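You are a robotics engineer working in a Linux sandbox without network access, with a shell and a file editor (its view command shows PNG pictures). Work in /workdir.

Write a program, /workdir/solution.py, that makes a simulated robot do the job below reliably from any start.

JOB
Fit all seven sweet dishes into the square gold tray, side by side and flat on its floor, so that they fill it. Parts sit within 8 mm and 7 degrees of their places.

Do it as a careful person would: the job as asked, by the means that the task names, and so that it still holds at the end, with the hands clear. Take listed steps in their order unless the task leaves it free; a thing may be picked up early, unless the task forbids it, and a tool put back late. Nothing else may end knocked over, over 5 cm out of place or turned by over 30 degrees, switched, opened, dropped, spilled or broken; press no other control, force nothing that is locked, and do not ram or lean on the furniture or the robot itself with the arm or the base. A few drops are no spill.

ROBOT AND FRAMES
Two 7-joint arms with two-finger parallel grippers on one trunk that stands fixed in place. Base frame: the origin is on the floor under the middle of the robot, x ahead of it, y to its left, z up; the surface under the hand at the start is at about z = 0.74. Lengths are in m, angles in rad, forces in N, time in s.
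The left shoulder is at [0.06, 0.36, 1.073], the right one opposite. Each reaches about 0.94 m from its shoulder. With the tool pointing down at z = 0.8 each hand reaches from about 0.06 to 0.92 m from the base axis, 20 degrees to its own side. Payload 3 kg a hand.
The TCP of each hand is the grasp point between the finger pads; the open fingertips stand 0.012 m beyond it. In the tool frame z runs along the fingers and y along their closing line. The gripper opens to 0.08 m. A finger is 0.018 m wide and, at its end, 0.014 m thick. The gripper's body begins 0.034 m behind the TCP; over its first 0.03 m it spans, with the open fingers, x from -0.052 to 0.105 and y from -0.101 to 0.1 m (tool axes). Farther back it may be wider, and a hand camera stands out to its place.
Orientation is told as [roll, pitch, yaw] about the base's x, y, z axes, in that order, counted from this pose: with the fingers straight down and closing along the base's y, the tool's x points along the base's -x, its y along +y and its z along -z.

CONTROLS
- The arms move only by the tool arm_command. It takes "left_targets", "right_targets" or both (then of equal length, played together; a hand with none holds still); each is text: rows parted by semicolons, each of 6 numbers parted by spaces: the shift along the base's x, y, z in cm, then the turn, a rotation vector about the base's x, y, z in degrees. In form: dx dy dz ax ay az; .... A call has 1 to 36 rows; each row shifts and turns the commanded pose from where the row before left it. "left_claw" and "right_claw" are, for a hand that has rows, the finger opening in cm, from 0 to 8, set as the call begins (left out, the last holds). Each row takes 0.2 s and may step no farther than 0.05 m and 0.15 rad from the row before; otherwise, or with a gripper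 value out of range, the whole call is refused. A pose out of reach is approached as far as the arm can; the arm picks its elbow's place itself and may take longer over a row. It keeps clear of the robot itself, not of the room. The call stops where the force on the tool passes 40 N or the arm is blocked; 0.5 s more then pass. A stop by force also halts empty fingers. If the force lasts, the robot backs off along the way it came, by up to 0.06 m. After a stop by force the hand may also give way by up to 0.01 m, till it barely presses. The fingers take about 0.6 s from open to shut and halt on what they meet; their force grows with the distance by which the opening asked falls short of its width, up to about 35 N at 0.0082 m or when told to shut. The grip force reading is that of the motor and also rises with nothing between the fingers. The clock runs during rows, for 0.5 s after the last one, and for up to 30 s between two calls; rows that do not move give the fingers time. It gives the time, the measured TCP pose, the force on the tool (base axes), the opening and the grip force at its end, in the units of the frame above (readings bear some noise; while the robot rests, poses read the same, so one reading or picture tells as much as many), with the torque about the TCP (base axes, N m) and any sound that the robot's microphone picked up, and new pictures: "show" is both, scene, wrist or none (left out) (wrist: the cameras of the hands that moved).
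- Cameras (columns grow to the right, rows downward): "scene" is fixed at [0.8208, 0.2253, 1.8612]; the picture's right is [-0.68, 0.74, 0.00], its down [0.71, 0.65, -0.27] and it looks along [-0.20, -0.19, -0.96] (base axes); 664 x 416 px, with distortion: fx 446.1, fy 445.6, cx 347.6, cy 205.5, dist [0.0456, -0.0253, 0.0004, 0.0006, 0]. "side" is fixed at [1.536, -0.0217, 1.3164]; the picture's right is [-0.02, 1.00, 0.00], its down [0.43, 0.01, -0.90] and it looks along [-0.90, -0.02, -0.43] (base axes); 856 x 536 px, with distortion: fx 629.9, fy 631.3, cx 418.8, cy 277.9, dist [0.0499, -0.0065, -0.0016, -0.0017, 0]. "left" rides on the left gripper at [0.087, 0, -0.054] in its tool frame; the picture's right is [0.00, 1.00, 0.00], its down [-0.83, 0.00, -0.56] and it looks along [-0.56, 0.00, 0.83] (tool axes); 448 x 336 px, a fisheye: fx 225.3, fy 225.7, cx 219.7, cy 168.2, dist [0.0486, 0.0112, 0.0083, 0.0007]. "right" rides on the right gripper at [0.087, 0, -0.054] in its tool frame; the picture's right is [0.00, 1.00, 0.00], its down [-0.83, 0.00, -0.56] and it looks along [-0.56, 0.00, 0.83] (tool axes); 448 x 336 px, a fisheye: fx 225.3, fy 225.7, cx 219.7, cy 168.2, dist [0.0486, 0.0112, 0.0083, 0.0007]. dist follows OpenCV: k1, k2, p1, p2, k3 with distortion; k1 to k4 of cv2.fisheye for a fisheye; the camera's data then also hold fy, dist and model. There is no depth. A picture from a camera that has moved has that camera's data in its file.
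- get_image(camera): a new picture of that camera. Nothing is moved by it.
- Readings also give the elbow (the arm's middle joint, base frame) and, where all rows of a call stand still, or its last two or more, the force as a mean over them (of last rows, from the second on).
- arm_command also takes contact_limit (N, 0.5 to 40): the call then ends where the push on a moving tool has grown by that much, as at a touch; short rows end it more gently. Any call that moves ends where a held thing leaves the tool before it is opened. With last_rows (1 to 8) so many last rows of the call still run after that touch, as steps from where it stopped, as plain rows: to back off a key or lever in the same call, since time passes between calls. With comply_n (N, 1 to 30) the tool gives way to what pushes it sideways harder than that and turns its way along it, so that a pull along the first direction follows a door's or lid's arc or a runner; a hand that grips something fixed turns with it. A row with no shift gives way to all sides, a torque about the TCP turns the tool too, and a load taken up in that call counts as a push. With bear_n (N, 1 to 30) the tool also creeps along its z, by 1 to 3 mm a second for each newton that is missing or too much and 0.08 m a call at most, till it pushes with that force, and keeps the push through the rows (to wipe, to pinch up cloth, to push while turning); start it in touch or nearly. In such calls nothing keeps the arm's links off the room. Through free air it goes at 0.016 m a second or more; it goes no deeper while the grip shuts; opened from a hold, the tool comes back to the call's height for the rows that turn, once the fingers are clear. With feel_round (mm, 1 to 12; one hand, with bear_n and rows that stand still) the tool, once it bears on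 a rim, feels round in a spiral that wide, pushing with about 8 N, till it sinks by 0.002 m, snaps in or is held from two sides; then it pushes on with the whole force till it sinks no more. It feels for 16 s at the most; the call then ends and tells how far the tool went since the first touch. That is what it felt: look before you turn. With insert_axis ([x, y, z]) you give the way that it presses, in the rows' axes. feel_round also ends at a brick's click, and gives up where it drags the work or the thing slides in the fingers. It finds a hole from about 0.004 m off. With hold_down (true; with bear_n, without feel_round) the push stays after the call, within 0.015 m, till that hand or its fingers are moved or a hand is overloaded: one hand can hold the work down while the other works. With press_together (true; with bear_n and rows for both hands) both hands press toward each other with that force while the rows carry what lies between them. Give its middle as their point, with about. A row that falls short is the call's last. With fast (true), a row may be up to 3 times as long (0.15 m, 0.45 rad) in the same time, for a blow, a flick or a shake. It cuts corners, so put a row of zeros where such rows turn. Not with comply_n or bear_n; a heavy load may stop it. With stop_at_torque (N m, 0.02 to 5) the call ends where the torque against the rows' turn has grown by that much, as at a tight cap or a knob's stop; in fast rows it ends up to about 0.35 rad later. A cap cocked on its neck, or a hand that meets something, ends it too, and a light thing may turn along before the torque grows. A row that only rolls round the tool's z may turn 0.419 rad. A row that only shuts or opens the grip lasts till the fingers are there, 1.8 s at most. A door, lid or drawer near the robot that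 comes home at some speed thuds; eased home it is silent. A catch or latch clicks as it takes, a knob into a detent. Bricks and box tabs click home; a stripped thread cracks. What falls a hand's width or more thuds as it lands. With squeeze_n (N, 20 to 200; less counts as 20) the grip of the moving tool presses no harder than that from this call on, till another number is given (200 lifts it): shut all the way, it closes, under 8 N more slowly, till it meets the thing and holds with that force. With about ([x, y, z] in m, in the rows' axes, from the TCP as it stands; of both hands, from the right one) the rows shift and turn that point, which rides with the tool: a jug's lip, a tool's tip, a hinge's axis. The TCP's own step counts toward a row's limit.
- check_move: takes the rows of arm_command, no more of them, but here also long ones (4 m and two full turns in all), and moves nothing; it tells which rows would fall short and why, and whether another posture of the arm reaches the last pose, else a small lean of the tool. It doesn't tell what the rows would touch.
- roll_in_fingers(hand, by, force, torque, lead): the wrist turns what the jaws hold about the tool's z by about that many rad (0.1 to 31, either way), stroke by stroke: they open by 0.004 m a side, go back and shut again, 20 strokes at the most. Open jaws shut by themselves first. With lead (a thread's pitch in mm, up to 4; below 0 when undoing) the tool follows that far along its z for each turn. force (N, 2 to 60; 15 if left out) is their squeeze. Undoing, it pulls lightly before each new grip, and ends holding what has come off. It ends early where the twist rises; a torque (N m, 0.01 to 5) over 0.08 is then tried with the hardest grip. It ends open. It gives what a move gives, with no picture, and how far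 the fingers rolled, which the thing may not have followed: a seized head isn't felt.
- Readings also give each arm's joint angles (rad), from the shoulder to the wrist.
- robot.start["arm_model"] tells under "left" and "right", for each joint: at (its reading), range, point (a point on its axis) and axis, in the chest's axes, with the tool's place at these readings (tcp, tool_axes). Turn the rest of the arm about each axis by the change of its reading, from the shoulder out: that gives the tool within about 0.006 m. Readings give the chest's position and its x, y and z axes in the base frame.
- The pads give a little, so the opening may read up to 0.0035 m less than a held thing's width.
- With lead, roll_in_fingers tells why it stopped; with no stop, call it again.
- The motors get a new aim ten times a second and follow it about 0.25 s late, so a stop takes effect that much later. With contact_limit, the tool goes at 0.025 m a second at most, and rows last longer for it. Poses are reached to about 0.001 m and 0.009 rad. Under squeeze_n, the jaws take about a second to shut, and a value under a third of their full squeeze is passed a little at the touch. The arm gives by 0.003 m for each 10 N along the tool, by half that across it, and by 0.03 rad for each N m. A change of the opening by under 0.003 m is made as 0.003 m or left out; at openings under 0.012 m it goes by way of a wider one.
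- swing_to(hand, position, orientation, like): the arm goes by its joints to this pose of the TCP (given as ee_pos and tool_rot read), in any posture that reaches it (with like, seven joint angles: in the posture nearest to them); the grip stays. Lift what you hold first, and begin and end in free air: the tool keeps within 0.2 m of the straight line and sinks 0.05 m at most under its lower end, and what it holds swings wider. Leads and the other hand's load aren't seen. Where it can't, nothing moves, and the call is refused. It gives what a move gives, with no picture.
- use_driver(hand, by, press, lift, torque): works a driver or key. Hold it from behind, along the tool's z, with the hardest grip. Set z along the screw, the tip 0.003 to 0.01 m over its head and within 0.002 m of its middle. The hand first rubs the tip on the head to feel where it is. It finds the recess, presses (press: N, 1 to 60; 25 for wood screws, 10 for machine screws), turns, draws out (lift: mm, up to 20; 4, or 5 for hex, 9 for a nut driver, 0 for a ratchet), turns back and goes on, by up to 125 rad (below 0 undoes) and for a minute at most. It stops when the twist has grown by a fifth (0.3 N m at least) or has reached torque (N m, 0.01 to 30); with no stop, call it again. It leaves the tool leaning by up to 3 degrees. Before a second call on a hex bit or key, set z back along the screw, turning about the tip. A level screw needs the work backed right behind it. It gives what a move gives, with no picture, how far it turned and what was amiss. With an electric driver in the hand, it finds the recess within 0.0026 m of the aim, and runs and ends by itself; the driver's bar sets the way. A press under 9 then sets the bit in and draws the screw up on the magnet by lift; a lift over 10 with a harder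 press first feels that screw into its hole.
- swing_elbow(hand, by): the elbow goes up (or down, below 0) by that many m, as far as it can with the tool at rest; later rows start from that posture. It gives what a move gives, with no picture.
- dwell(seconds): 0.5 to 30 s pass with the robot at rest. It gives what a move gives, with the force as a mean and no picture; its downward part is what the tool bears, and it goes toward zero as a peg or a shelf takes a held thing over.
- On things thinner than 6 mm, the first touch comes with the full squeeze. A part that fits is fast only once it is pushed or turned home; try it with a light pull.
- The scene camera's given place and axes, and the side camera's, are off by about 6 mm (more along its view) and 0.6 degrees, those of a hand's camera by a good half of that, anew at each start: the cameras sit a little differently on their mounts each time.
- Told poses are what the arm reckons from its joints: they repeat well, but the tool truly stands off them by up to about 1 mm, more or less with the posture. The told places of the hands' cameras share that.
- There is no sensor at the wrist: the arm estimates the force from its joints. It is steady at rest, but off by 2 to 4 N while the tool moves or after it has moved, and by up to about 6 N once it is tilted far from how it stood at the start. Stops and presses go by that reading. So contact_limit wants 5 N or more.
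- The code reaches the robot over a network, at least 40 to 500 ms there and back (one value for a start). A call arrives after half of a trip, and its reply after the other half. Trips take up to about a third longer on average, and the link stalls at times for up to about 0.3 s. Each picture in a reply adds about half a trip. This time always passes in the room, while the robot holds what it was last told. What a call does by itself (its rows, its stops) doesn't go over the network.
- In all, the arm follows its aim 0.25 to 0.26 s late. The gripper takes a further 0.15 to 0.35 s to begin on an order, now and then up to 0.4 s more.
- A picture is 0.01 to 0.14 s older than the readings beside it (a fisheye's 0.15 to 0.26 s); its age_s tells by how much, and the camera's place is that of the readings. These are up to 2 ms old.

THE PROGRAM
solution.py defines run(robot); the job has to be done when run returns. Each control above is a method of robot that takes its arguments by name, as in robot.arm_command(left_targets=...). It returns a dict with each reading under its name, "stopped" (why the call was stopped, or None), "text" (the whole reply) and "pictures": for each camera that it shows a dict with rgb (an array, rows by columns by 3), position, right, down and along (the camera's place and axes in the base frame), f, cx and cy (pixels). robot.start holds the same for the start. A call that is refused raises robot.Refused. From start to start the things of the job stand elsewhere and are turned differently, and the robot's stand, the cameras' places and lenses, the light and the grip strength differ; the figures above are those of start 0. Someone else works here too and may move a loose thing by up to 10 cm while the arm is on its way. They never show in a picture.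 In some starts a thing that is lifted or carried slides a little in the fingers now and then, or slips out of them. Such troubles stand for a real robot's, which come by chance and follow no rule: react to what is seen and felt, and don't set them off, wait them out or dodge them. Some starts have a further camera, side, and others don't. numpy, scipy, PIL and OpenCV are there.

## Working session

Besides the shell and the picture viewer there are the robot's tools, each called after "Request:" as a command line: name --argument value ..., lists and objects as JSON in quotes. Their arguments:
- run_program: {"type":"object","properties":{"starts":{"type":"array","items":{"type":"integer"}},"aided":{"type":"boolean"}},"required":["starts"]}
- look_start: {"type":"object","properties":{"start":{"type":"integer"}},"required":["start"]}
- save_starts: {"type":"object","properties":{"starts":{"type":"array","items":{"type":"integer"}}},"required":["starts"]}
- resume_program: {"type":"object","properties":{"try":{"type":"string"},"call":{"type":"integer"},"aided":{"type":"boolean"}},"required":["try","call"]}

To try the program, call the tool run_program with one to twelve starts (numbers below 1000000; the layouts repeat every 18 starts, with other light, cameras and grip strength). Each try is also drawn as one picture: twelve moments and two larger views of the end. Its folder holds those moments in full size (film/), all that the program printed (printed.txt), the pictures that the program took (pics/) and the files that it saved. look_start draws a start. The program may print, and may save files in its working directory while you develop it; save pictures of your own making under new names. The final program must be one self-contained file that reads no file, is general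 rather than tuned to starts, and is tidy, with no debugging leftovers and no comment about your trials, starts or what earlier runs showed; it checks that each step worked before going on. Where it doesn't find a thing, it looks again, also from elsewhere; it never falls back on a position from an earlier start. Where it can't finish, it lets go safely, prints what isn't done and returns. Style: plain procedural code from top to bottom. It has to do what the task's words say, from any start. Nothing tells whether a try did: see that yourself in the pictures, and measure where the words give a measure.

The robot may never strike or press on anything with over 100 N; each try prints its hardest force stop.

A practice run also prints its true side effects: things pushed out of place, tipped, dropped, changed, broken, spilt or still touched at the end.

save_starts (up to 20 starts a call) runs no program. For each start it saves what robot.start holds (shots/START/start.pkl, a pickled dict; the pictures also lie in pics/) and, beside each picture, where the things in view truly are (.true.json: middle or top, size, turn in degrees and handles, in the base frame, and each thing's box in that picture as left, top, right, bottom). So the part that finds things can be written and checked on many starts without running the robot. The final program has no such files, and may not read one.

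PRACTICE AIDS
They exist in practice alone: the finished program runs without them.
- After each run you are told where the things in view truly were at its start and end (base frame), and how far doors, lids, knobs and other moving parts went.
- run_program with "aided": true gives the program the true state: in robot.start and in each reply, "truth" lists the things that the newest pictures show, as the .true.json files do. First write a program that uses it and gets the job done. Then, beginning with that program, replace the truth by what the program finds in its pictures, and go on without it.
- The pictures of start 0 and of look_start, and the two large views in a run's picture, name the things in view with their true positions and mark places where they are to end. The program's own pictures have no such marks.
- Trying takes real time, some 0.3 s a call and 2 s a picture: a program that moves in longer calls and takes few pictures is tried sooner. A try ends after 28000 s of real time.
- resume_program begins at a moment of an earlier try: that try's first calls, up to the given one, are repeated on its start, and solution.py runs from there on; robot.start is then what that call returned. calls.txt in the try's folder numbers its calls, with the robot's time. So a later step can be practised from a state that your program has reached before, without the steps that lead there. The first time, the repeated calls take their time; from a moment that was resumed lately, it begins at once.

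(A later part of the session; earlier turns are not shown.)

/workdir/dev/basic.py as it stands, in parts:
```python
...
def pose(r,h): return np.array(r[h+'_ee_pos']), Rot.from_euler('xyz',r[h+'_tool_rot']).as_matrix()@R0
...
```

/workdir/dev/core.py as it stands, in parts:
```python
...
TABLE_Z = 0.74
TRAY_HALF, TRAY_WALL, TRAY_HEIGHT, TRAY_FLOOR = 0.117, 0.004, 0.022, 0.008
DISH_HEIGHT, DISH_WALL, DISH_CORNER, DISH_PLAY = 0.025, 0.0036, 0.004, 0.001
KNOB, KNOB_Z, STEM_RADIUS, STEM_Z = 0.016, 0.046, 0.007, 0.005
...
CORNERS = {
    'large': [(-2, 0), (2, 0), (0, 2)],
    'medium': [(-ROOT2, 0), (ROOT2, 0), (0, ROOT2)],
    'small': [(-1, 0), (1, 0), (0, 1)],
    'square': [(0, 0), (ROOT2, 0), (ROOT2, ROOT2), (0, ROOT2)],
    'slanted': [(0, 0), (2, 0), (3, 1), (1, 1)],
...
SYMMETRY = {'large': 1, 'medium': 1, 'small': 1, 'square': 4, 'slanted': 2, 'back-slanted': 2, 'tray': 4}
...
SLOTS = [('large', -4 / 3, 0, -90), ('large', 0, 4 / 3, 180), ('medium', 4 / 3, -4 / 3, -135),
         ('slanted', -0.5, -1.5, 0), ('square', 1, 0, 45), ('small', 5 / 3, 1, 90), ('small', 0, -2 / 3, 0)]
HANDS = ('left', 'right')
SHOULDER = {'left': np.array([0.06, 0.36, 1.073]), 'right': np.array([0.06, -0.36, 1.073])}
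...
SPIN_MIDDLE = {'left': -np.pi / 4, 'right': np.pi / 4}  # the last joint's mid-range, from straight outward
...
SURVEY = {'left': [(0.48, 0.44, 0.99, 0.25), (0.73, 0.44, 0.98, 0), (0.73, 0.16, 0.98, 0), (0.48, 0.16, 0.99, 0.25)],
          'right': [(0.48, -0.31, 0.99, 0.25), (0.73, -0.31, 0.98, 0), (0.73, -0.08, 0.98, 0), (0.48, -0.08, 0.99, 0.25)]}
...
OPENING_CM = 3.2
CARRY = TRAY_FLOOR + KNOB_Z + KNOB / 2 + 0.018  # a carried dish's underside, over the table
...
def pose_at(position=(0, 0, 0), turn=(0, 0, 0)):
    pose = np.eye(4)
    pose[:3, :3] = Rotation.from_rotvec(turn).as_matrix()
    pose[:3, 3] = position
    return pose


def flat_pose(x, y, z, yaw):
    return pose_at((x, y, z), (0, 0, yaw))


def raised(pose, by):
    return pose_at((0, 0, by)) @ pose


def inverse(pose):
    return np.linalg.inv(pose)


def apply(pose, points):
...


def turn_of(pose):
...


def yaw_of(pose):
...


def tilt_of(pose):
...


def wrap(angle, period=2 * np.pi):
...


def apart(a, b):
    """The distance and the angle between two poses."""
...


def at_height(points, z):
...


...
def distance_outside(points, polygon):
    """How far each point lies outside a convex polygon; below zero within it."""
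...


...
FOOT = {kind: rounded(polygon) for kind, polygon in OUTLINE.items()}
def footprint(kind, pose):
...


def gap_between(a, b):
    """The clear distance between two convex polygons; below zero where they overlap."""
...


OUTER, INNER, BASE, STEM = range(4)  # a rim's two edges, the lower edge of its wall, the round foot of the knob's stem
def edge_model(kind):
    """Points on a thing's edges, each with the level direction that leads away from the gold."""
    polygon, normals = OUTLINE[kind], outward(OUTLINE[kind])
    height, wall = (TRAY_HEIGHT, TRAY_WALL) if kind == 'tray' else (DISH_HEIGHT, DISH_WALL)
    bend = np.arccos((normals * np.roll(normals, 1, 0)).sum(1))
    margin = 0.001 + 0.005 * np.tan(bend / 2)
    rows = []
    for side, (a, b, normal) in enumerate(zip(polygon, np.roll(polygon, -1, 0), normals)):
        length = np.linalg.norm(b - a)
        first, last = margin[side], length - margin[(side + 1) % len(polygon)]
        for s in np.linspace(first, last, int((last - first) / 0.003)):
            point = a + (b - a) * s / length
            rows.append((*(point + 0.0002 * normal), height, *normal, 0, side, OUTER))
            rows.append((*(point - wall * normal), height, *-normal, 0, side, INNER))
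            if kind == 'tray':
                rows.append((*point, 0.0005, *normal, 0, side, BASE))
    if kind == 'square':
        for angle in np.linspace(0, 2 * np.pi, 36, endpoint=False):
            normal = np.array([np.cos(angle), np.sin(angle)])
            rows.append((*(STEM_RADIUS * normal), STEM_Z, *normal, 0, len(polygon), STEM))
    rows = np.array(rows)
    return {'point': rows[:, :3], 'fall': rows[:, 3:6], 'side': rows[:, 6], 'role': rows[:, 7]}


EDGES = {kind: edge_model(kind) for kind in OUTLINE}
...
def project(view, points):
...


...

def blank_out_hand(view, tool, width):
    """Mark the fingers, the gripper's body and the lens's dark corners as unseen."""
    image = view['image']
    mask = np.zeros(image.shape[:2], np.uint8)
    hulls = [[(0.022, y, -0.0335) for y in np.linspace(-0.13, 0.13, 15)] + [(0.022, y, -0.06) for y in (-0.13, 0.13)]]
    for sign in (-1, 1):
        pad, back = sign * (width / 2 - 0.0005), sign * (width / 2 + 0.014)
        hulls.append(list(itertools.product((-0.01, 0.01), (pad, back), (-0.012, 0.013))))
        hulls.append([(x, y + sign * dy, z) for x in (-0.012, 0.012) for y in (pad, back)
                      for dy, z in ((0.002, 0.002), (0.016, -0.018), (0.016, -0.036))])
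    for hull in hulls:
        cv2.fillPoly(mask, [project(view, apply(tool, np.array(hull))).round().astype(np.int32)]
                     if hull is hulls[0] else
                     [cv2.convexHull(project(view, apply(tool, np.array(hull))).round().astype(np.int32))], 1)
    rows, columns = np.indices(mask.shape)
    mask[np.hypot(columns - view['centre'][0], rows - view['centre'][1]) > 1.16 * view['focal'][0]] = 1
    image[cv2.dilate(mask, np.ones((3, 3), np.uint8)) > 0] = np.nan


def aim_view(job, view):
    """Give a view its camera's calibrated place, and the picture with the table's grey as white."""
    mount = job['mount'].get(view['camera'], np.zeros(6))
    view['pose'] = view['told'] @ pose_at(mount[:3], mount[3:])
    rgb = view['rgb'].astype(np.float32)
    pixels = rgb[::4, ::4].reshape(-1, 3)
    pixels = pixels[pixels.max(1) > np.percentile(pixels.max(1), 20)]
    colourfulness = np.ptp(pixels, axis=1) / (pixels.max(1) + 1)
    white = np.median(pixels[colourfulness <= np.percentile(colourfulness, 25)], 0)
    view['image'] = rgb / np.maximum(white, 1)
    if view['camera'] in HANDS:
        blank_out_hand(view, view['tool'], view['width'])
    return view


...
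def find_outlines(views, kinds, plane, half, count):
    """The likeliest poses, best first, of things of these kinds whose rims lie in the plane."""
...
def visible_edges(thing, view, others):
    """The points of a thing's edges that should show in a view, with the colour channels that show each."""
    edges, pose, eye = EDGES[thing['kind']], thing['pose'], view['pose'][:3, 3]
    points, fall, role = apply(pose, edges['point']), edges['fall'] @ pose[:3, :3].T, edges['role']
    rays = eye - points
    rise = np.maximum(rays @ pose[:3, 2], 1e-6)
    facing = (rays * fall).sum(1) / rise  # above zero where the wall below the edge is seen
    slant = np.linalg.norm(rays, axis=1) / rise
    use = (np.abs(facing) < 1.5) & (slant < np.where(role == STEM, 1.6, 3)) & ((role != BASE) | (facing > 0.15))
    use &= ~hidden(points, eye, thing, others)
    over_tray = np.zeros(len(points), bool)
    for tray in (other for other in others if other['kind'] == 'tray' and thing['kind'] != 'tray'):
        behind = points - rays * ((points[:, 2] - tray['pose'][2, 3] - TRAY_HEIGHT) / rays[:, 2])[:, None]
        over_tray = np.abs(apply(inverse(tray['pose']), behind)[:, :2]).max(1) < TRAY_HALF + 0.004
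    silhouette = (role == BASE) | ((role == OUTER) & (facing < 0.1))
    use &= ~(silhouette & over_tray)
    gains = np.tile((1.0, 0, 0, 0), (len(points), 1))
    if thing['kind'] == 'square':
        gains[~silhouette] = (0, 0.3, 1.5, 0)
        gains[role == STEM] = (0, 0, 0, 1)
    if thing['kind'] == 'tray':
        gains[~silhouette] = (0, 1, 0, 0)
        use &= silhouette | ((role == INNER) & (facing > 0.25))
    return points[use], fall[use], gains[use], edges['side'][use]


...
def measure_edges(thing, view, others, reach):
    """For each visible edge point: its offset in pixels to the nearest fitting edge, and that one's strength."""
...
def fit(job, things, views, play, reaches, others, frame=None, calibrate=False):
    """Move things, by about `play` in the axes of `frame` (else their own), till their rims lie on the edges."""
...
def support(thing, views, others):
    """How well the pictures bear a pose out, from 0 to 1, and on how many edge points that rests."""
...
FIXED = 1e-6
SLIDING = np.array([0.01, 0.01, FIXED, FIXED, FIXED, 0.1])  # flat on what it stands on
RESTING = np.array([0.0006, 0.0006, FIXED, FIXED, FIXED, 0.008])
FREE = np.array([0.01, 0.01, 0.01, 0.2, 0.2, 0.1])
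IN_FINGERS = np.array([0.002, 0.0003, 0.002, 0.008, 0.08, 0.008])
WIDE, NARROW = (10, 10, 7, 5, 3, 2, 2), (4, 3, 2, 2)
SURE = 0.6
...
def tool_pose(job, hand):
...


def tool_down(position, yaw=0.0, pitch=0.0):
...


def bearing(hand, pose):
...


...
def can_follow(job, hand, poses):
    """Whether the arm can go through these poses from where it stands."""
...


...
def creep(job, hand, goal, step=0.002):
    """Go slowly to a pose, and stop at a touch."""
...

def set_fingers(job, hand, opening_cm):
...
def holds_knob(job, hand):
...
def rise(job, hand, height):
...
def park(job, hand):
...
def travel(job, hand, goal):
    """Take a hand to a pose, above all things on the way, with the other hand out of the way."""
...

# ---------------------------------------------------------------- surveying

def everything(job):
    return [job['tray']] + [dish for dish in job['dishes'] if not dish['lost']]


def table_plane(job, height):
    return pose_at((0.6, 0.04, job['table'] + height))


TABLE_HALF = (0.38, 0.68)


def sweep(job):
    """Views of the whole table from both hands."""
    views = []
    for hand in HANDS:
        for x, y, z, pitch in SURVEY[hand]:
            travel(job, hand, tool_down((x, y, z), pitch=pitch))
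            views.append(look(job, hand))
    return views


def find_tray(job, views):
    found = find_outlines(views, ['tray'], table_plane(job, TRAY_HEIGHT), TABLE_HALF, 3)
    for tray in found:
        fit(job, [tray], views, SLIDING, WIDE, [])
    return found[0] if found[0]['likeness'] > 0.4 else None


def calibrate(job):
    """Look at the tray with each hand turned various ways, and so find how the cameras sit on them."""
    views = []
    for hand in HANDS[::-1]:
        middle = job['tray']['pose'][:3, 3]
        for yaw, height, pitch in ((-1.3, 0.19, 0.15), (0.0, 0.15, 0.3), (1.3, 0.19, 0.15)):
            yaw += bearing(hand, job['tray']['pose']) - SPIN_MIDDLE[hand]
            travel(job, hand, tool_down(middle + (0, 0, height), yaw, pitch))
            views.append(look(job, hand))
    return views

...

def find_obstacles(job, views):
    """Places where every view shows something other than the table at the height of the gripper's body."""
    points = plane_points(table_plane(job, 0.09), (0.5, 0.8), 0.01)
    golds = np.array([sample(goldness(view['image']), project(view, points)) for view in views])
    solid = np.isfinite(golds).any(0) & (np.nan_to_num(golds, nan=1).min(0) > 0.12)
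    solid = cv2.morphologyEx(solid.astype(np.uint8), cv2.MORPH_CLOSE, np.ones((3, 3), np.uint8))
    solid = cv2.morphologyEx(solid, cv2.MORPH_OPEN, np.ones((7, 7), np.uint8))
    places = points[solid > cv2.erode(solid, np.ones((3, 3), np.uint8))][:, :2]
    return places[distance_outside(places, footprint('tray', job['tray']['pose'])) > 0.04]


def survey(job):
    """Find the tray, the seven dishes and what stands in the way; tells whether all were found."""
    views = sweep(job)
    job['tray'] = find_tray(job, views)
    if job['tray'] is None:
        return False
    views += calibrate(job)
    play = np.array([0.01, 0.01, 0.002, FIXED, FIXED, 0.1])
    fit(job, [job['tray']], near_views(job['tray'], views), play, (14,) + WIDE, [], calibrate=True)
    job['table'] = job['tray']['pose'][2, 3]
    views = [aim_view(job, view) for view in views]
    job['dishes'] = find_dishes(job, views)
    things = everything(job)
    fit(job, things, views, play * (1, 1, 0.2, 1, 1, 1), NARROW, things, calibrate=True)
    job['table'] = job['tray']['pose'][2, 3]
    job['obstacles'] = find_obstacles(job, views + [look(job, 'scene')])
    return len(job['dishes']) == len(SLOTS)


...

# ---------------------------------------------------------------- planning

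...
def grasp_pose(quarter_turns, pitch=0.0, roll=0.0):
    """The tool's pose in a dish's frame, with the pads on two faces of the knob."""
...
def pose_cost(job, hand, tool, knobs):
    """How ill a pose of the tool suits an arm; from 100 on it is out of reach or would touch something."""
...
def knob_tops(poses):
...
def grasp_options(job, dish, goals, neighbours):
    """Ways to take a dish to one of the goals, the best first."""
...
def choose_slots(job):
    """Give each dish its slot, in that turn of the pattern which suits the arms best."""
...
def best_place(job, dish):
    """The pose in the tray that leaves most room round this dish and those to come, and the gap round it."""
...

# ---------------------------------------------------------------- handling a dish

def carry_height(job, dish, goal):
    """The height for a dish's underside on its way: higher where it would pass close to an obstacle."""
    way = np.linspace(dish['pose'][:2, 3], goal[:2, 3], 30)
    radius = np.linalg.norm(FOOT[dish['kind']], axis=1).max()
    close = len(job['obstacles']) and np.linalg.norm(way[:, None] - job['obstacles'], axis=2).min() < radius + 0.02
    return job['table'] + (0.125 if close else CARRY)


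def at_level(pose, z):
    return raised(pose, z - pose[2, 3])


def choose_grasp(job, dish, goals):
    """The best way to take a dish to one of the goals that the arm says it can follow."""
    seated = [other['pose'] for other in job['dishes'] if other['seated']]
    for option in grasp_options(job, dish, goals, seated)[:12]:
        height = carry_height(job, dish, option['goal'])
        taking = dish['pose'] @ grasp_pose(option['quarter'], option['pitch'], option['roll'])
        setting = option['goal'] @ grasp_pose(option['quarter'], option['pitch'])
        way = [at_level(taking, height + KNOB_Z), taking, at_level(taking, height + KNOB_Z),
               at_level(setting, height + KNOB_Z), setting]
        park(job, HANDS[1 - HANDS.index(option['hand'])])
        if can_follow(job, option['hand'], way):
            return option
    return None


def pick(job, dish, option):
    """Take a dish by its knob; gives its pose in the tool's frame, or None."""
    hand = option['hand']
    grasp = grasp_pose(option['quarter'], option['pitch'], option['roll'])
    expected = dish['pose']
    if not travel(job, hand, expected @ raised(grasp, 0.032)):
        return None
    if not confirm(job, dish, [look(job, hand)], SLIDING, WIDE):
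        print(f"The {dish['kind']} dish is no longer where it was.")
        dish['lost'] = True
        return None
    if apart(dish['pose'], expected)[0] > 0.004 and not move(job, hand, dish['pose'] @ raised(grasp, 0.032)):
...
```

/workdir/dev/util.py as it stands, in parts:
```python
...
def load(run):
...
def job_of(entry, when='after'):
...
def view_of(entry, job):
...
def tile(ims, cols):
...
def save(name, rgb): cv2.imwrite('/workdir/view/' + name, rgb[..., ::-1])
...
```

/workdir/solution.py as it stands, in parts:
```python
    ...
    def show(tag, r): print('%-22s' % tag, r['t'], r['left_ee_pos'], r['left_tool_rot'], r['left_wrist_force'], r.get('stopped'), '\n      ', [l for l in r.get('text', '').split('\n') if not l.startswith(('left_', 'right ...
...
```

```bash
cd /workdir && python3 - <<'EOF'
s = open('dev/core.py').read()

old = s[s.index("def blank_out_hand("):s.index("def aim_view(")]
new = '''def blank_out(view, points, convex=True):
    """Mark as unseen what lies behind these points of the tool's frame."""
    pixels = project(view, apply(view['tool'], np.array(points))).round().astype(np.int32)
    mask = cv2.fillPoly(np.zeros(view['image'].shape[:2], np.uint8), [cv2.convexHull(pixels) if convex else pixels], 1)
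    view['image'][cv2.dilate(mask, np.ones((3, 3), np.uint8)) > 0] = np.nan


def blank_out_hand(view):
    """Mark the gripper's body, the fingers and the lens's dark corners as unseen."""
    blank_out(view, [(0.022, y, -0.0335) for y in np.linspace(-0.13, 0.13, 15)]
              + [(0.022, y, -0.06) for y in (0.13, -0.13)], convex=False)
    for sign in (-1, 1):
        pad, back = sign * (view['width'] / 2 - 0.0005), sign * (view['width'] / 2 + 0.014)
        blank_out(view, list(itertools.product((-0.01, 0.01), (pad, back), (-0.012, 0.013))))
        blank_out(view, [(x, y + sign * dy, z) for x in (-0.012, 0.012) for y in (pad, back)
                         for dy, z in ((0.002, 0.002), (0.016, -0.018), (0.016, -0.036))])
    rows, columns = np.indices(view['image'].shape[:2])
    view['image'][np.hypot(columns - view['centre'][0], rows - view['centre'][1]) > 1.15 * view['focal'][0]] = np.nan


'''
s = s.replace(old, new)
s = s.replace("blank_out_hand(view, view['tool'], view['width'])", "blank_out_hand(view)")

head = s[:s.index("# ---------------------------------------------------------------- surveying")]
planning = s[s.index("# ---------------------------------------------------------------- planning"):s.index("# ---------------------------------------------------------------- handling a dish")]
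obstacles = s[s.index("def find_obstacles("):s.index("def survey(")]

surveying = '''# ---------------------------------------------------------------- surveying

TABLE_HALF = (0.38, 0.68)


def table_plane(job, height):
    return pose_at((0.6, 0.04, job['table'] + height))


def others_than(job, thing):
    """The other things whose places are known."""
    return [other for other in [job['tray']] + job['dishes'] if other is not thing and not other['lost']]


def near_views(thing, views):
    return [view for view in views if np.linalg.norm(view['pose'][:2, 3] - thing['pose'][:2, 3]) < 0.36]


def clearance(thing, others):
    """The least distance, seen from above, between a thing and any of the others."""
    foot = footprint(thing['kind'], thing['pose'])
    return min((gap_between(foot, footprint(other['kind'], other['pose'])) for other in others), default=1.0)


def sweep(job, yaw):
    """Views of the whole table from both hands."""
    views = []
    for hand in HANDS:
        for x, y, z, pitch in SURVEY[hand]:
            travel(job, hand, tool_down((x, y, z), yaw, pitch))
            views.append(look(job, hand))
    return views


def circle_tray(job):
    """Views of the tray with each hand turned various ways; they tell how the cameras sit on the hands."""
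    views = []
    for hand in HANDS[::-1]:
        middle = job['tray']['pose'][:3, 3]
        for yaw, height, pitch in ((-1.3, 0.19, 0.15), (0.0, 0.15, 0.3), (1.3, 0.19, 0.15)):
            yaw += bearing(hand, job['tray']['pose']) - SPIN_MIDDLE[hand]
            travel(job, hand, tool_down(middle + (0, 0, height), yaw, pitch))
            views.append(look(job, hand))
    return views


def find_dishes(job, views):
    """The dishes that stand on the table, the surest first, no more of a kind than the set has."""
    found = [dish for dish in find_outlines(views, list(CORNERS), table_plane(job, DISH_HEIGHT), TABLE_HALF, 4)
             if dish['likeness'] > 0.3 and clearance(dish, [job['tray']]) > -0.004]
    for dish in found:
        dish.update(best_fit(job, dish['kind'], [dish['pose']], near_views(dish, views), SLIDING, NARROW * 2, [job['tray']]))
    wanted, dishes = [kind for kind, *_ in SLOTS], []
    for dish in sorted(found, key=lambda dish: -dish['support'] - dish['likeness']):
        family = dish['kind'].replace('back-', '')
        if dish['support'] > 0.5 and family in wanted and clearance(dish, dishes) > -0.004:
            wanted.remove(family)
            dishes.append({**dish, 'lost': False, 'seated': False, 'tries': 0, 'searches': 0})
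    return dishes


''' + obstacles + '''def survey(job, yaw):
    """Find the tray, the seven dishes and what stands in the way; tells whether all were found."""
    job.update(table=TABLE_Z, mount={hand: np.zeros(6) for hand in HANDS}, dishes=[])
    views = sweep(job, yaw)
    tray = find_outlines(views, ['tray'], table_plane(job, TRAY_HEIGHT), TABLE_HALF, 1)[0]
    if tray['likeness'] < 0.4:
        return False
    job['tray'] = tray = {**tray, 'lost': False, 'searches': 0}
    views += circle_tray(job)
    play = np.array([0.01, 0.01, 0.002, FIXED, FIXED, 0.1])
    fit(job, [tray], near_views(tray, views), play, (14, 14) + WIDE, [], calibrate=True)
    job['table'] = tray['pose'][2, 3]
    views = [aim_view(job, view) for view in views]
    job['dishes'] = find_dishes(job, views)
    things = [tray] + job['dishes']
    fit(job, things, views, play * (1, 1, 0.2, 1, 1, 1), NARROW, things, calibrate=True)
    job['table'] = tray['pose'][2, 3]
    job['obstacles'] = find_obstacles(job, views + [look(job, 'scene')])
    feet = np.vstack([footprint(thing['kind'], thing['pose']) for thing in things])
    job['area'] = feet.min(0), feet.max(0)
    return len(job['dishes']) == len(SLOTS) and support(tray, near_views(tray, views), things)[0] > 0.75


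# ---------------------------------------------------------------- keeping track

def confirm(job, thing, views, play, reaches):
    """Measure a thing anew from its last pose: True if it is there, False if not, None if the views can't tell."""
    others = others_than(job, thing)
    should_show = support(thing, views, others)[1] >= 40
    best = best_fit(job, thing['kind'], [thing['pose']], views, play, reaches, others)
    if best['support'] > SURE:
        thing['pose'] = best['pose']
        return True
    return False if should_show and best['support'] < 0.4 else None


def lose(thing):
    thing.update(lost=True, seated=False)


def shift_tray(job, pose):
    """Take a new pose for the tray; the dishes in it go along."""
    for dish in job['dishes']:
        if dish['seated']:
            dish['pose'] = pose @ inverse(job['tray']['pose']) @ dish['pose']
    job['tray']['pose'] = pose


def watch_tray(job, views):
    """Measure the tray and the dishes in it anew; tells whether none of them is missed."""
    tray, last = job['tray'], job['tray']['pose']
    if confirm(job, tray, views, RESTING, NARROW) is False:
        print('The tray is no longer where it was.')
        lose(tray)
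        return False
    pose, tray['pose'] = tray['pose'], last
    shift_tray(job, pose)
    missed = [dish for dish in job['dishes'] if dish['seated'] and confirm(job, dish, views, RESTING, NARROW) is False]
    for dish in missed:
        print(f"The {dish['kind']} dish is no longer seen in its place in the tray.")
        lose(dish)
    return not missed


def is_in_slot(job, dish):
    error = inverse(job['tray']['pose'] @ dish['slot']) @ dish['pose']
    return (np.linalg.norm(error[:2, 3]) < 0.005 and abs(error[2, 3]) < 0.003 and tilt_of(error) < 0.05
            and abs(wrap(yaw_of(error), 2 * np.pi / SYMMETRY[dish['kind']])) < 0.07)


def ground_at(job, place):
    """The height of the table at a place, or of the tray's floor."""
    in_tray = np.abs(apply(inverse(job['tray']['pose']), place)[:2]).max() < TRAY_HALF
    return job['table'] + TRAY_FLOOR * in_tray


def views_of(job, place, height, turns):
    """Views of a place, turned by these angles from straight outward: from the hand at work, else the nearer."""
    held = job['held']
    hand = held['hand'] if held else min(HANDS, key=lambda hand: np.linalg.norm(SHOULDER[hand][:2] - place[:2]))
    away = place[:2] - SHOULDER[hand][:2]
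    spot = SHOULDER[hand][:2] + away * np.clip(np.linalg.norm(away), 0.36, 0.74) / np.linalg.norm(away)
    spot[1] = np.clip(spot[1], job['area'][0][1] + 0.1, job['area'][1][1])
    views = []
    for turn in turns:
        travel(job, hand, tool_down((*spot, job['table'] + height), np.arctan2(away[1], away[0]) + turn, 0.15))
        views.append(look(job, hand))
        if held:
            blank_out(views[-1], apply(held['grip'], np.vstack([EDGES[held['kind']]['point'] * (1.1, 1.1, z) for z in (0, 1)])))
    return views


def refind_tray(job, views, place):
    """Look for the tray in views of the area round a place."""
    found = find_outlines(views, ['tray'], pose_at((*place[:2], job['table'] + TRAY_HEIGHT)), (0.3, 0.3), 3)
    best = best_fit(job, 'tray', [tray['pose'] for tray in found], views, SLIDING, WIDE, [])
    if best['support'] < SURE:
        return False
    turn = yaw_of(inverse(job['tray']['pose']) @ best['pose'])
    shift_tray(job, best['pose'] @ flat_pose(0, 0, 0, wrap(turn, np.pi / 2) - turn))
    job['tray'].update(lost=False, searches=0)
    return True


def refind_dish(job, dish, views, place):
    """Look for a dish in views of the area round a place."""
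    others = others_than(job, dish)
    poses = [found['pose'] for level in (job['table'], job['table'] + TRAY_FLOOR)
             for found in find_outlines(views, [dish['kind']], pose_at((*place[:2], level + DISH_HEIGHT)), (0.22, 0.22), 4)
             if abs(ground_at(job, found['pose'][:3, 3]) - level) < 0.001
             and clearance(found, [other for other in others if other is not job['tray']]) > -0.006]
    best = best_fit(job, dish['kind'], poses, views, SLIDING, WIDE, others)
    if best['support'] < SURE:
        return False
    dish.update(pose=best['pose'], lost=False, searches=0)
    dish['seated'] = is_in_slot(job, dish)
    return True


def search(job, thing):
    """Look for a lost thing round the place where it was last; from the second time on also on the whole table."""
    def refind(views, place):
        return refind_tray(job, views, place) if thing is job['tray'] else refind_dish(job, thing, views, place)

    thing['searches'] += 1
    turns = (-0.7, 0.7) if thing['searches'] == 1 else (-1.4, 0, 1.4)
    if refind(views_of(job, thing['pose'][:3, 3], 0.21, turns), thing['pose'][:3, 3]):
        return True
    if thing['searches'] == 1 or job['held']:
        return False
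    views = sweep(job, 0.4 * (thing['searches'] - 2))
    return any(refind(views, np.array([x, y])) for x in (0.42, 0.6, 0.78) for y in (-0.4, -0.18, 0.04, 0.26, 0.48))


'''

planning += '''def free_places(job, dish):
    """Poses on the table with room all round for a dish, the nearest to the arms' middle first."""
    low, high = job['area']
    others = others_than(job, dish)
    spots = itertools.product(np.arange(low[0], high[0], 0.04), np.arange(low[1], high[1], 0.04))
    for x, y in sorted(spots, key=lambda spot: np.hypot(spot[0] - 0.56, (spot[1] - job['tray']['pose'][1, 3]) / 2)):
        for yaw in np.arange(8) * np.pi / 4:
            place = {'kind': dish['kind'], 'pose': flat_pose(x, y, job['table'], yaw)}
            foot = footprint(dish['kind'], place['pose'])
            if ((foot > low).all() and (foot < high).all() and clearance(place, others) > 0.015
                    and (distance_outside(job['obstacles'], foot) > 0.03).all()):
                yield place['pose']


'''

handling = '''# ---------------------------------------------------------------- handling a dish

def carry_height(job, dish, goal):
    """The height for a dish's underside on its way: higher where it would pass close to an obstacle."""
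    way = np.linspace(dish['pose'][:2, 3], goal[:2, 3], 30)
    radius = np.linalg.norm(FOOT[dish['kind']], axis=1).max()
    close = len(job['obstacles']) and np.linalg.norm(way[:, None] - job['obstacles'], axis=2).min() < radius + 0.02
    return max(job['table'] + (0.125 if close else CARRY), dish['pose'][2, 3] + 0.06 * np.sin(tilt_of(dish['pose'])))


def at_level(pose, z):
    return raised(pose, z - pose[2, 3])


def choose_grasp(job, dish, goals):
    """The best way to take a dish to one of the goals that the arm says it can follow."""
    seated = [other['pose'] for other in job['dishes'] if other['seated']]
    for option in grasp_options(job, dish, goals, seated)[:12]:
        height = carry_height(job, dish, option['goal'])
        taking = dish['pose'] @ grasp_pose(option['quarter'], option['pitch'], option['roll'])
        setting = option['goal'] @ grasp_pose(option['quarter'], option['pitch'])
        way = [at_level(taking, height + KNOB_Z), taking, at_level(taking, height + KNOB_Z),
               at_level(setting, height + KNOB_Z), setting]
        park(job, HANDS[1 - HANDS.index(option['hand'])])
        if can_follow(job, option['hand'], way):
            return option
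    return None


def pick(job, dish, option):
    """Take a dish by its knob, after a last look at it; tells whether it is in the fingers."""
    hand = option['hand']
    grasp = grasp_pose(option['quarter'], option['pitch'], option['roll'])
    if not travel(job, hand, dish['pose'] @ raised(grasp, 0.032)):
        return False
    if not confirm(job, dish, [look(job, hand)], SLIDING, WIDE):
        print(f"The {dish['kind']} dish is no longer seen where it was.")
        lose(dish)
        return False
    above = dish['pose'] @ raised(grasp, 0.032)
    if apart(above, job['aim'][hand])[0] > 0.003 and not move(job, hand, above):
        return False
    if not creep(job, hand, dish['pose'] @ grasp, 0.003):
        lose(dish)
        return False
    error = inverse(tool_pose(job, hand)) @ dish['pose'] @ grasp
    set_fingers(job, hand, 0)
    if not holds_knob(job, hand):
        lose(dish)
        return False
    # The pads centre the knob and square it up; only what lies in their plane is left of the error.
    error = pose_at(error[:3, 3] * (1, 0, 1), turn_of(error) * (0, 1, 0))
    dish.update(hand=hand, grip=error @ inverse(grasp_pose(option['quarter'], option['pitch'])), seated=False)
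    job['held'] = dish
    return True


def still_held(job, dish):
    """Tells whether a dish is still in the fingers, and keeps its pose up to date."""
    if job['held'] is dish:
        dish['pose'] = tool_pose(job, dish['hand']) @ dish['grip']
        if not holds_knob(job, dish['hand']):
            print(f"The {dish['kind']} dish slipped out of the fingers.")
            job['held'] = None
            lose(dish)
    return job['held'] is dish


def carry(job, dish, goal):
    """Lift the held dish and take it above a pose; tells whether it got there."""
    hand, height = dish['hand'], carry_height(job, dish, goal)
    there = (rise(job, hand, height + KNOB_Z) and holds_knob(job, hand)
             and move(job, hand, at_level(goal, height) @ inverse(dish['grip'])))
    return still_held(job, dish) and there


def measure_grip(job, dish, view):
    """See how the held dish sits in the fingers, where it may have slid or swung."""
    tool, others = view['tool'], others_than(job, dish)
    best = best_fit(job, dish['kind'], [tool @ dish['grip']], [view], IN_FINGERS, WIDE, others, tool)
    if best['support'] < 0.85:
        slides = itertools.product((-0.006, 0, 0.006), (-0.006, 0, 0.006), np.radians(range(-24, 25, 8)))
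        poses = [tool @ pose_at((x, 0, z), (0, swing, 0)) @ dish['grip'] for x, z, swing in slides]
        slid = best_fit(job, dish['kind'], poses, [view], IN_FINGERS, WIDE, others, tool)
        best = slid if slid['support'] > best['support'] + 0.1 else best
    if best['support'] > SURE:
        dish.update(pose=best['pose'], grip=inverse(tool) @ best['pose'])


def lower(job, dish, goal, step):
    """Line the held dish up over a pose and creep down to it; tells whether it got there untouched."""
    hand, target = dish['hand'], goal @ inverse(dish['grip'])
    there = move(job, hand, at_level(target, max(job['aim'][hand][2, 3], target[2, 3])), 0.01) and creep(job, hand, target, step)
    return still_held(job, dish) and there


def stands(job, dish):
    """Whether the held dish's whole underside is down on the table or the tray's floor."""
    heights = apply(dish['pose'], at_height(FOOT[dish['kind']], 0))[:, 2] - ground_at(job, dish['pose'][:3, 3])
    return heights.min() < 0.003 and heights.max() < 0.006


def look_while_lowering(job, dish):
    """Measure the held dish, the tray and the dishes in it; tells whether all are accounted for."""
    view = look(job, dish['hand'])
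    if not still_held(job, dish):
        return False
    measure_grip(job, dish, view)
    return watch_tray(job, [view])


def set_in_tray(job, dish, turn):
    """Bring the held dish down on the tray's floor in steps, with a look after each; tells whether it got there."""
    def goal(height):
        return raised(job['tray']['pose'] @ best_place(job, dish)[0] @ turn, height)

    for _ in range(4):
        if (carry(job, dish, job['tray']['pose'] @ dish['slot'] @ turn) and look_while_lowering(job, dish)
                and lower(job, dish, goal(DISH_HEIGHT + 0.007), 0.004) and look_while_lowering(job, dish)):
            lower(job, dish, goal(-0.0003), 0.002)
            if still_held(job, dish):
                measure_grip(job, dish, look(job, dish['hand']))
                if stands(job, dish):
                    return True
        if not still_held(job, dish) or any(other['lost'] and other['searches'] == 0 for other in job['dishes']):
            return False
        if job['tray']['lost'] and not (search(job, job['tray']) or search(job, job['tray'])):
            return False
    return False


def put_down(job, dish):
    """Set the held dish on a free part of the table."""
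    hand, tried = dish['hand'], []
    knobs = knob_tops([other['pose'] for other in job['dishes'] if other is not dish])
    for place in free_places(job, dish):
        if len(tried) == 4 or not still_held(job, dish):
            return
        if (pose_cost(job, hand, place @ inverse(dish['grip']), knobs) < 5
                and all(apart(place, other)[0] > 0.07 for other in tried)):
            tried.append(place)
            if carry(job, dish, place):
                measure_grip(job, dish, look(job, hand))
                lower(job, dish, raised(place, -0.0003), 0.003)
                if still_held(job, dish) and stands(job, dish):
                    return


def let_go(job, dish):
    """Open the fingers, rise and see how the dish stands."""
    hand = dish['hand']
    job['held'] = None
    set_fingers(job, hand, OPENING_CM)
    rise(job, hand, job['aim'][hand][2, 3] + 0.06)
    if not dish['lost']:
        place = dish['pose'][:3, 3]
        dish['pose'] = flat_pose(*place[:2], ground_at(job, place), yaw_of(dish['pose']))
        view = look(job, hand)
        if confirm(job, dish, [view], SLIDING, NARROW):
            dish['seated'] = is_in_slot(job, dish)
        else:
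            lose(dish)
        watch_tray(job, [view])


def bring(job, dish):
    """One attempt to take a dish to its slot or, where the arms can't do that in one go, to a better place."""
    slot = job['tray']['pose'] @ dish['slot']
    direct = choose_grasp(job, dish, [slot])
    option = direct or choose_grasp(job, dish, list(itertools.islice(free_places(job, dish), 32)))
    if option is None:
        print(f"There is no way to take the {dish['kind']} dish.")
    elif not pick(job, dish, option):
        set_fingers(job, option['hand'], OPENING_CM)
    else:
        if not (direct and set_in_tray(job, dish, inverse(slot) @ option['goal'])):
            put_down(job, dish)
        let_go(job, dish)


# ---------------------------------------------------------------- the job

def next_dish(job):
    """The dish to move next: one that lies astray in the tray, or one that crowds the next, or the next."""
    waiting = [dish for dish in job['dishes'] if not dish['seated'] and not dish['lost'] and dish['tries'] < 8]
    if not waiting:
        return None
    dish = min(waiting, key=lambda dish: clearance(dish, [job['tray']]) > 0)
    seated = [other for other in job['dishes'] if other['seated'] and other['tries'] < 4]
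    if seated and clearance(dish, [job['tray']]) > 0 and best_place(job, dish)[1] < 0.001:
        return max(seated, key=lambda other: np.abs(
            footprint(other['kind'], other['pose']).mean(0) - footprint(other['kind'], job['tray']['pose'] @ other['slot']).mean(0)).max())
    return dish


def inspect(job):
    """Look at the tray from three sides, and see that each dish in it lies level on the floor and in its slot."""
    views = views_of(job, job['tray']['pose'][:3, 3], 0.19, (-1.2, 0, 1.2))
    if not watch_tray(job, views):
        return False
    seated = [dish for dish in job['dishes'] if dish['seated']]
    for dish in seated:
        seen = best_fit(job, dish['kind'], [dish['pose']], views, FREE, NARROW, others_than(job, dish))
        if seen['support'] < SURE or not is_in_slot(job, {**dish, **seen}):
            print(f"The {dish['kind']} dish is not seen flat in its slot.")
            lose(dish)
    return all(dish['seated'] for dish in seated)


def fill_tray(job):
    """Work till all dishes are seen in their slots or nothing more can be done."""
    for _ in range(60):
        lost = [thing for thing in [job['tray']] + job['dishes'] if thing['lost'] and thing['searches'] < 3]
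        if lost:
            search(job, lost[0])
            continue
        if job['tray']['lost']:
            return
        dish = next_dish(job)
        if dish is not None:
            dish['tries'] += 1
            bring(job, dish)
        elif inspect(job):
            return


def run(robot):
    job = {'robot': robot, 'reading': robot.start, 'table': TABLE_Z, 'dishes': [], 'held': None}
    job['aim'] = {hand: tool_pose(job, hand) for hand in HANDS}
    for hand in HANDS:
        set_fingers(job, hand, OPENING_CM)
    if any(survey(job, yaw) for yaw in (0.0, 0.45, -0.45)):
        choose_slots(job)
        fill_tray(job)
    else:
        print(f"Not done: the tray and all seven dishes were not found; {len(job['dishes'])} dishes were.")
    for hand in HANDS:
        park(job, hand)
    left_out = [dish['kind'] for dish in job['dishes'] if not dish['seated']]
    if left_out:
        print('Not done: these dishes are not in their places:', ', '.join(left_out))
    elif job['dishes']:
        print('Done: all seven dishes lie flat in the tray.')
'''
open('dev/core.py','w').write(head + surveying + planning + handling)
EOF
cat > dev/wrap.py <<'EOF'


# ================= development wrapper (never part of the final program)
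import pickle as _pk, time as _tm, traceback as _tb, copy as _cp
_LOG = []
_run, _look, _move, _confirm, _best_fit, _measure_grip = run, look, move, confirm, best_fit, measure_grip
def _fmt(p): return '(%.4f %.4f %.4f yaw %.1f tilt %.1f)' % (*p[:3, 3], np.degrees(yaw_of(p)), np.degrees(tilt_of(p)))
def _state(job):
    return _cp.deepcopy({k: job.get(k) for k in ('tray', 'dishes', 'mount', 'table', 'obstacles', 'area', 'held')})
_JOB = {}
def look(job, camera):
    _JOB['job'] = job
    if _LOG: _LOG[-1]['after'] = _state(job)
    v = _look(job, camera)
    import sys as _s
    who = _s._getframe(1).f_code.co_name
    _LOG.append({'view': {k: x for k, x in v.items() if k != 'image'}, 'before': _state(job), 't': job['reading']['t'], 'truth': _JOB.get('truth'), 'who': who})
    if who not in ('sweep', 'circle_tray'): print('  look', len(_LOG) - 1, who, camera, 't', job['reading']['t'])
    return v
def move(job, hand, goal, step=0.04, **o):
    if 'hook' in globals(): hook(job, hand, goal, step, o)
    ok = _move(job, hand, goal, step, **o)
    r = job['reading']
    if not ok or o:
        t = tool_pose(job, hand)
        print('  move', hand, 't', r['t'], 'ok' if ok else 'FAILED', 'err', np.round((t - goal)[:3, 3] * 1000, 1), '%.2f deg' % np.degrees(apart(t, goal)[1]), 'at', r[hand + '_ee_pos'], 'F', r[hand + '_wrist_force'], 'w', r[hand + '_width'], '' if ok else [l for l in r['text'].split('\n') if 'stopped' in l or 'reach' in l])
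    snd = [l for l in r['text'].split('\n') if 'sound' in l or 'heard' in l]
    if snd: print('  SOUND', snd)
    return ok
def best_fit(*a, **k):
    b = _best_fit(*a, **k); _JOB['s'] = (b['support'], b['points'], len(a[2])); return b
def confirm(job, thing, views, play, reaches):
    last = thing['pose']; ok = _confirm(job, thing, views, play, reaches)
    d = (thing['pose'] - last)[:3, 3] * 1000
    if ok is not True or play is not RESTING or np.abs(d).max() > 1.0 or _JOB['s'][0] < 0.75:
        if _JOB['s'][1] >= 20 or play is not RESTING or thing['kind'] == 'tray':
            print('    confirm', thing['kind'], ok, '%.2f n %d' % _JOB['s'][:2], 'd', np.round(d, 1), '%.1f' % np.degrees(yaw_of(inverse(last) @ thing['pose'])))
    return ok
def measure_grip(job, dish, view):
    last = dish['grip']; _measure_grip(job, dish, view)
    e = dish['grip'] @ inverse(last)
    big = np.abs(e[:3, 3]).max() > 0.0015 or np.abs(turn_of(e)).max() > 0.025
    print('    grip', dish['kind'], '%.2f n %d starts %d' % _JOB['s'], 'd', np.round(e[:3, 3] * 1000, 1), np.round(np.degrees(turn_of(e)), 1), 'SLID' if big else '')
def _traced(name, show):
    f = globals().get(name)
    if f is None: return
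    def g(*a, **k):
        t = _tm.process_time(); r = f(*a, **k)
        out = show(a, r)
        if out is not None: print(name, '%.1fs' % (_tm.process_time() - t), out)
        return r
    globals()[name] = g
_traced('survey', lambda a, r: '%s table %.4f mounts %s obstacles %d\n' % (r, a[0]['table'], {h: np.round(np.r_[m[:3] * 1000, np.degrees(m[3:])], 2).tolist() for h, m in a[0]['mount'].items()}, len(a[0].get('obstacles', []))) + '\n'.join('   %s %s like %.2f sup %.2f' % (d['kind'], _fmt(d['pose']), d.get('likeness', 0), d.get('support', 0)) for d in [a[0].get('tray')] + a[0]['dishes'] if d))
_traced('choose_slots', lambda a, r: '')
_traced('choose_grasp', lambda a, r: '%s goals %d %s' % (a[1]['kind'], len(a[2]), r and {k: (round(float(v), 2) if not isinstance(v, str) else v) for k, v in r.items() if k != 'goal'}))
_traced('best_place', lambda a, r: '%s gap %.1f mm' % (a[1]['kind'], r[1] * 1000) if r[1] < 0.002 else None)
_traced('search', lambda a, r: '%s %s %s sup %.2f' % (a[1]['kind'], r, _fmt(a[1]['pose']), _JOB['s'][0]))
_traced('stands', lambda a, r: '%s %s' % (r, np.round(np.percentile(apply(a[1]['pose'], at_height(FOOT[a[1]['kind']], 0))[:, 2] - ground_at(a[0], a[1]['pose'][:3, 3]), [0, 100]) * 1000, 1)))
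_traced('put_down', lambda a, r: a[1]['kind'])
_traced('inspect', lambda a, r: r)
_traced('bring', lambda a, r: '=== %s seated %s lost %s %s' % (a[1]['kind'], a[1]['seated'], a[1]['lost'], _fmt(a[1]['pose'])))
class _Robot:
    def __init__(s, r): s.r = r; s.start = r.start; s.Refused = r.Refused
    def __getattr__(s, n):
        def f(**k):
            out = getattr(s.r, n)(**k)
            if n == 'get_image': _JOB['truth'] = out.get('truth')
            if n == 'check_move' and 'short' in out['text']: print('  check:', out['text'][:260])
            return out
        return f
def run(robot):
    try:
        _run(_Robot(robot))
    except Exception:
        print(_tb.format_exc())
    if _LOG: _LOG[-1]['after'] = _state(_JOB['job'])
    _pk.dump(_LOG, open('log.pkl', 'wb'))
    print('CPU %.0f s' % _tm.process_time())
EOF
cat dev/core.py dev/wrap.py > solution.py && python3 -c "import solution" && cat > /tmp/a.py <<'EOF'
import sys; sys.path.insert(0,'/workdir/dev')
from util import *
L = load('004_start0')
# tray edges by role in the logged views
for i in (8,9,10,11,12,13,16,17,22,26,27,29,58,59,62,63):
    job = job_of(L[i], 'after' if i>14 else 'before'); 
    if i<15: job = job_of(L[15],'before')
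    v = view_of(L[i], job); t=job['tray']
    others=[d for d in job['dishes'] if not d['lost']]
    out=[]
    full = C.EDGES['tray']
    for r in (C.OUTER,C.INNER,C.BASE):
        C.EDGES['tray']={k:x[full['role']==r] for k,x in full.items()}
        e=C.measure_edges(t,v,others,3)
        if e is not None: out.append((r,len(e['offset']),np.round(np.percentile(e['offset']/np.linalg.norm(e['gradient'],axis=1)*1000,[20,50,80]),2).tolist(),round(float(np.median(e['strength'])),2)))
    C.EDGES['tray']=full
    print(i, C.support(t,[v],others), out)
EOF
python3 /tmp/a.py
```

```text
8 (0.9305033809166041, 484) [(0, 272, [-0.22, 0.03, 0.59], 0.16), (1, 212, [-0.16, -0.01, 0.17], 0.22)]
9 (0.8802326234758667, 481) [(0, 239, [-0.08, 0.11, 0.46], 0.15), (1, 242, [-0.14, 0.08, 0.26], 0.21)]
10 (1.0, 476) [(0, 271, [-0.06, 0.11, 0.28], 0.17), (1, 205, [0.11, 0.26, 0.41], 0.28)]
11 (0.8356063699469172, 465) [(0, 268, [-0.23, -0.02, 0.33], 0.15), (1, 197, [-0.2, 0.17, 0.34], 0.21)]
12 (1.0, 474) [(0, 235, [-0.05, 0.05, 0.24], 0.16), (1, 239, [-0.09, -0.02, 0.11], 0.26)]
13 (0.9158831677915648, 518) [(0, 254, [-0.24, 0.19, 0.55], 0.17), (1, 264, [0.05, 0.16, 0.33], 0.29)]
16 (0.8259216511643697, 143) [(0, 76, [-0.03, 0.07, 0.2], 0.13), (1, 67, [-0.05, 0.05, 0.1], 0.15)]
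17 (0.0, 0) []
22 (0.0, 0) []
26 (0.0, 0) []
27 (0.0, 0) []
29 (0.4047211768730756, 148) [(0, 148, [0.29, 0.83, 1.41], 0.15)]
58 (0.0, 7) [(0, 7, [0.52, 0.53, 0.59], 0.15)]
59 (0.8663446054750403, 69) [(0, 4, [0.84, 0.87, 0.91], 0.15), (2, 65, [-0.77, -0.66, -0.48], 0.07)]
62 (0.8610042660325897, 181) [(0, 179, [-0.29, 0.05, 0.64], 0.15), (1, 2, [0.52, 0.64, 0.75], 0.14)]
63 (1.0, 153) [(0, 150, [-0.02, 0.23, 0.48], 0.14), (1, 3, [-0.24, 0.03, 0.35], 0.32)]
```

```bash
cd /workdir && cat > /tmp/a.py <<'EOF'
import sys; sys.path.insert(0,'/workdir/dev')
from util import *
L = load('004_start0')
ims=[]
for i in (17,22,26,27,29,58):
    job = job_of(L[i], 'after'); v = view_of(L[i], job); t=job['tray']
    im = cv2.resize(v['rgb'],None,fx=1.5,fy=1.5,interpolation=cv2.INTER_CUBIC)
    E=C.EDGES['tray']
    for p,r in zip(C.project(v,C.apply(t['pose'],E['point']))*1.5+0.25,E['role']):
        cv2.circle(im,tuple(np.round(p).astype(int)),1,[(255,0,0),(0,255,255),(0,0,255)][int(r)],-1)
    ims.append(im)
save('sq.png', tile(ims, 2))
EOF
python3 /tmp/a.py
```

```text
(no output)
```

View /workdir/view/sq.png

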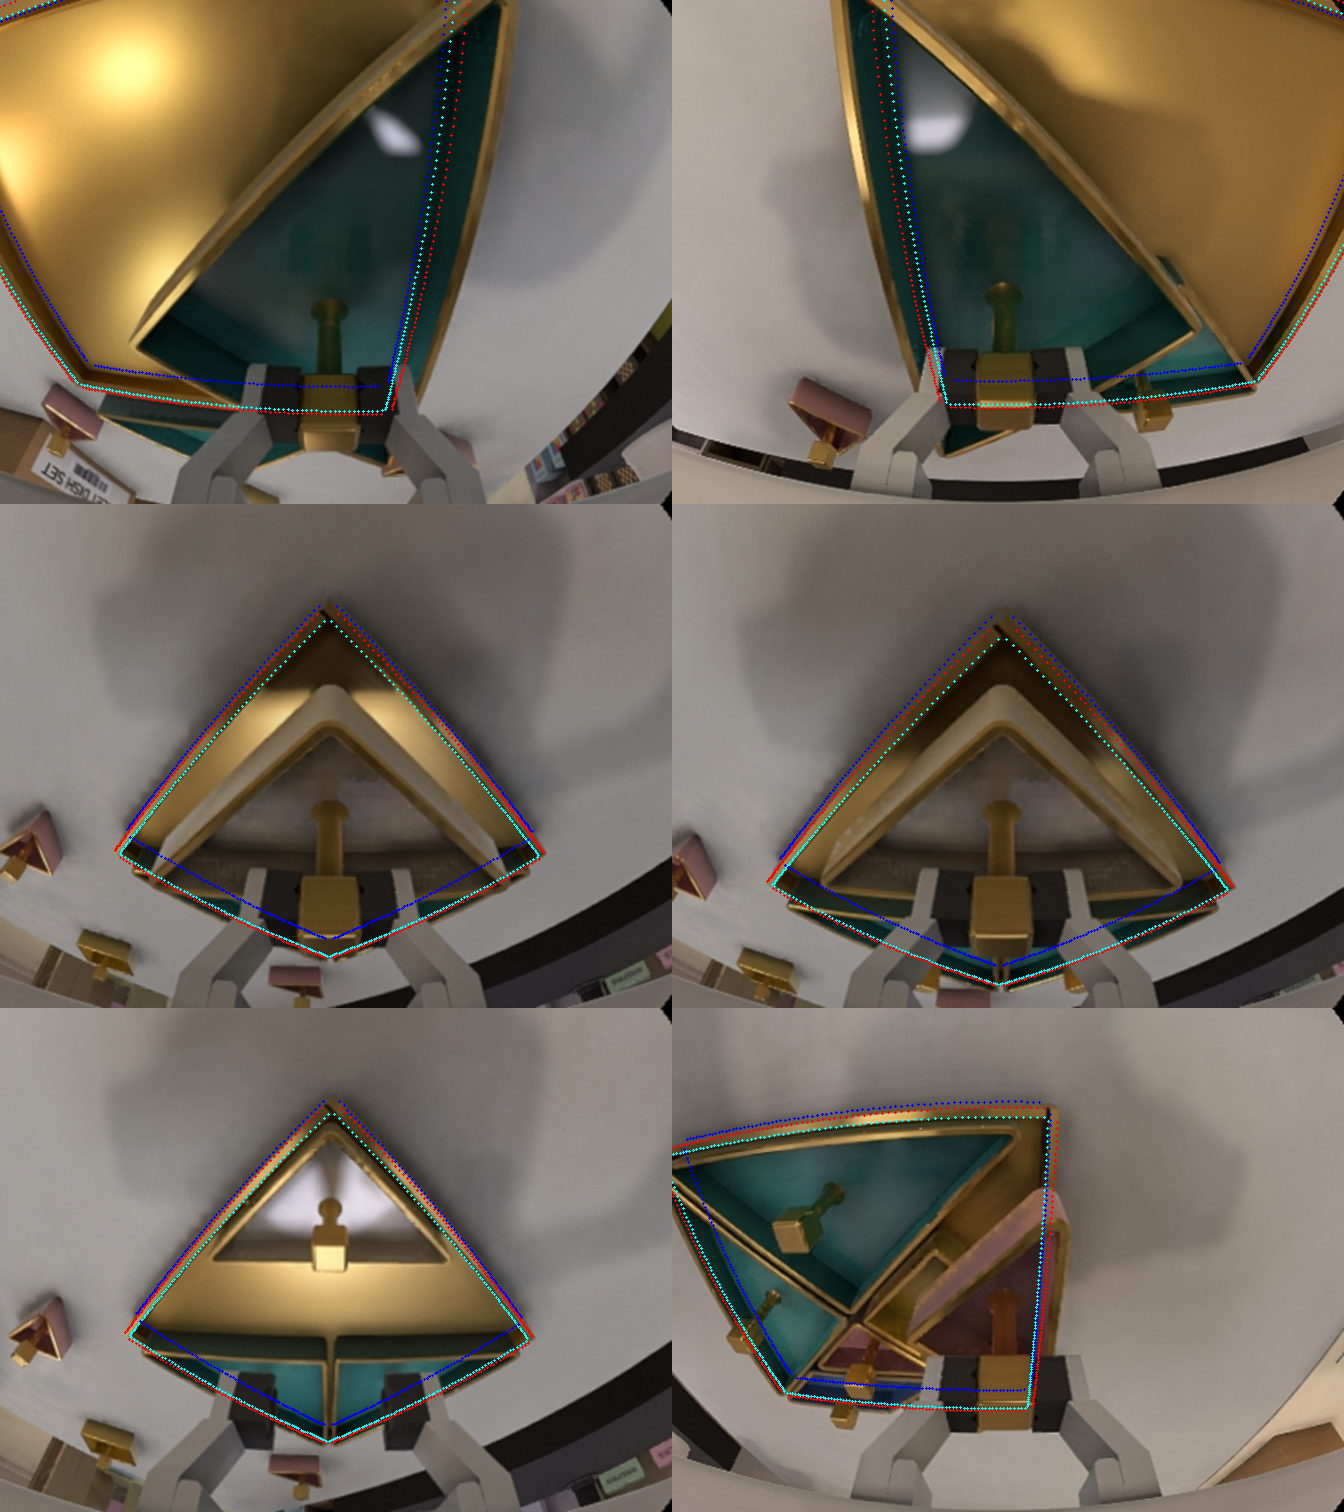

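```bash
cd /workdir && python3 - <<'EOF'
s = open('dev/core.py').read()
s = s.replace("rows.append((*point, 0.0005, *normal, 0, side, BASE))", "rows.append((*(point - 0.0007 * normal), 0.0005, *normal, 0, side, BASE))")
s = s.replace("((role != BASE) | (facing > 0.15))", "((role != BASE) | (facing > 0.05))")
s = s.replace("silhouette = (role == BASE) | ((role == OUTER) & (facing < 0.1))", "silhouette = (role == BASE) | ((role == OUTER) & (facing < 0.05))")
open('dev/core.py','w').write(s)
EOF
cat dev/core.py dev/wrap.py > solution.py
```

```text
(no output)
```

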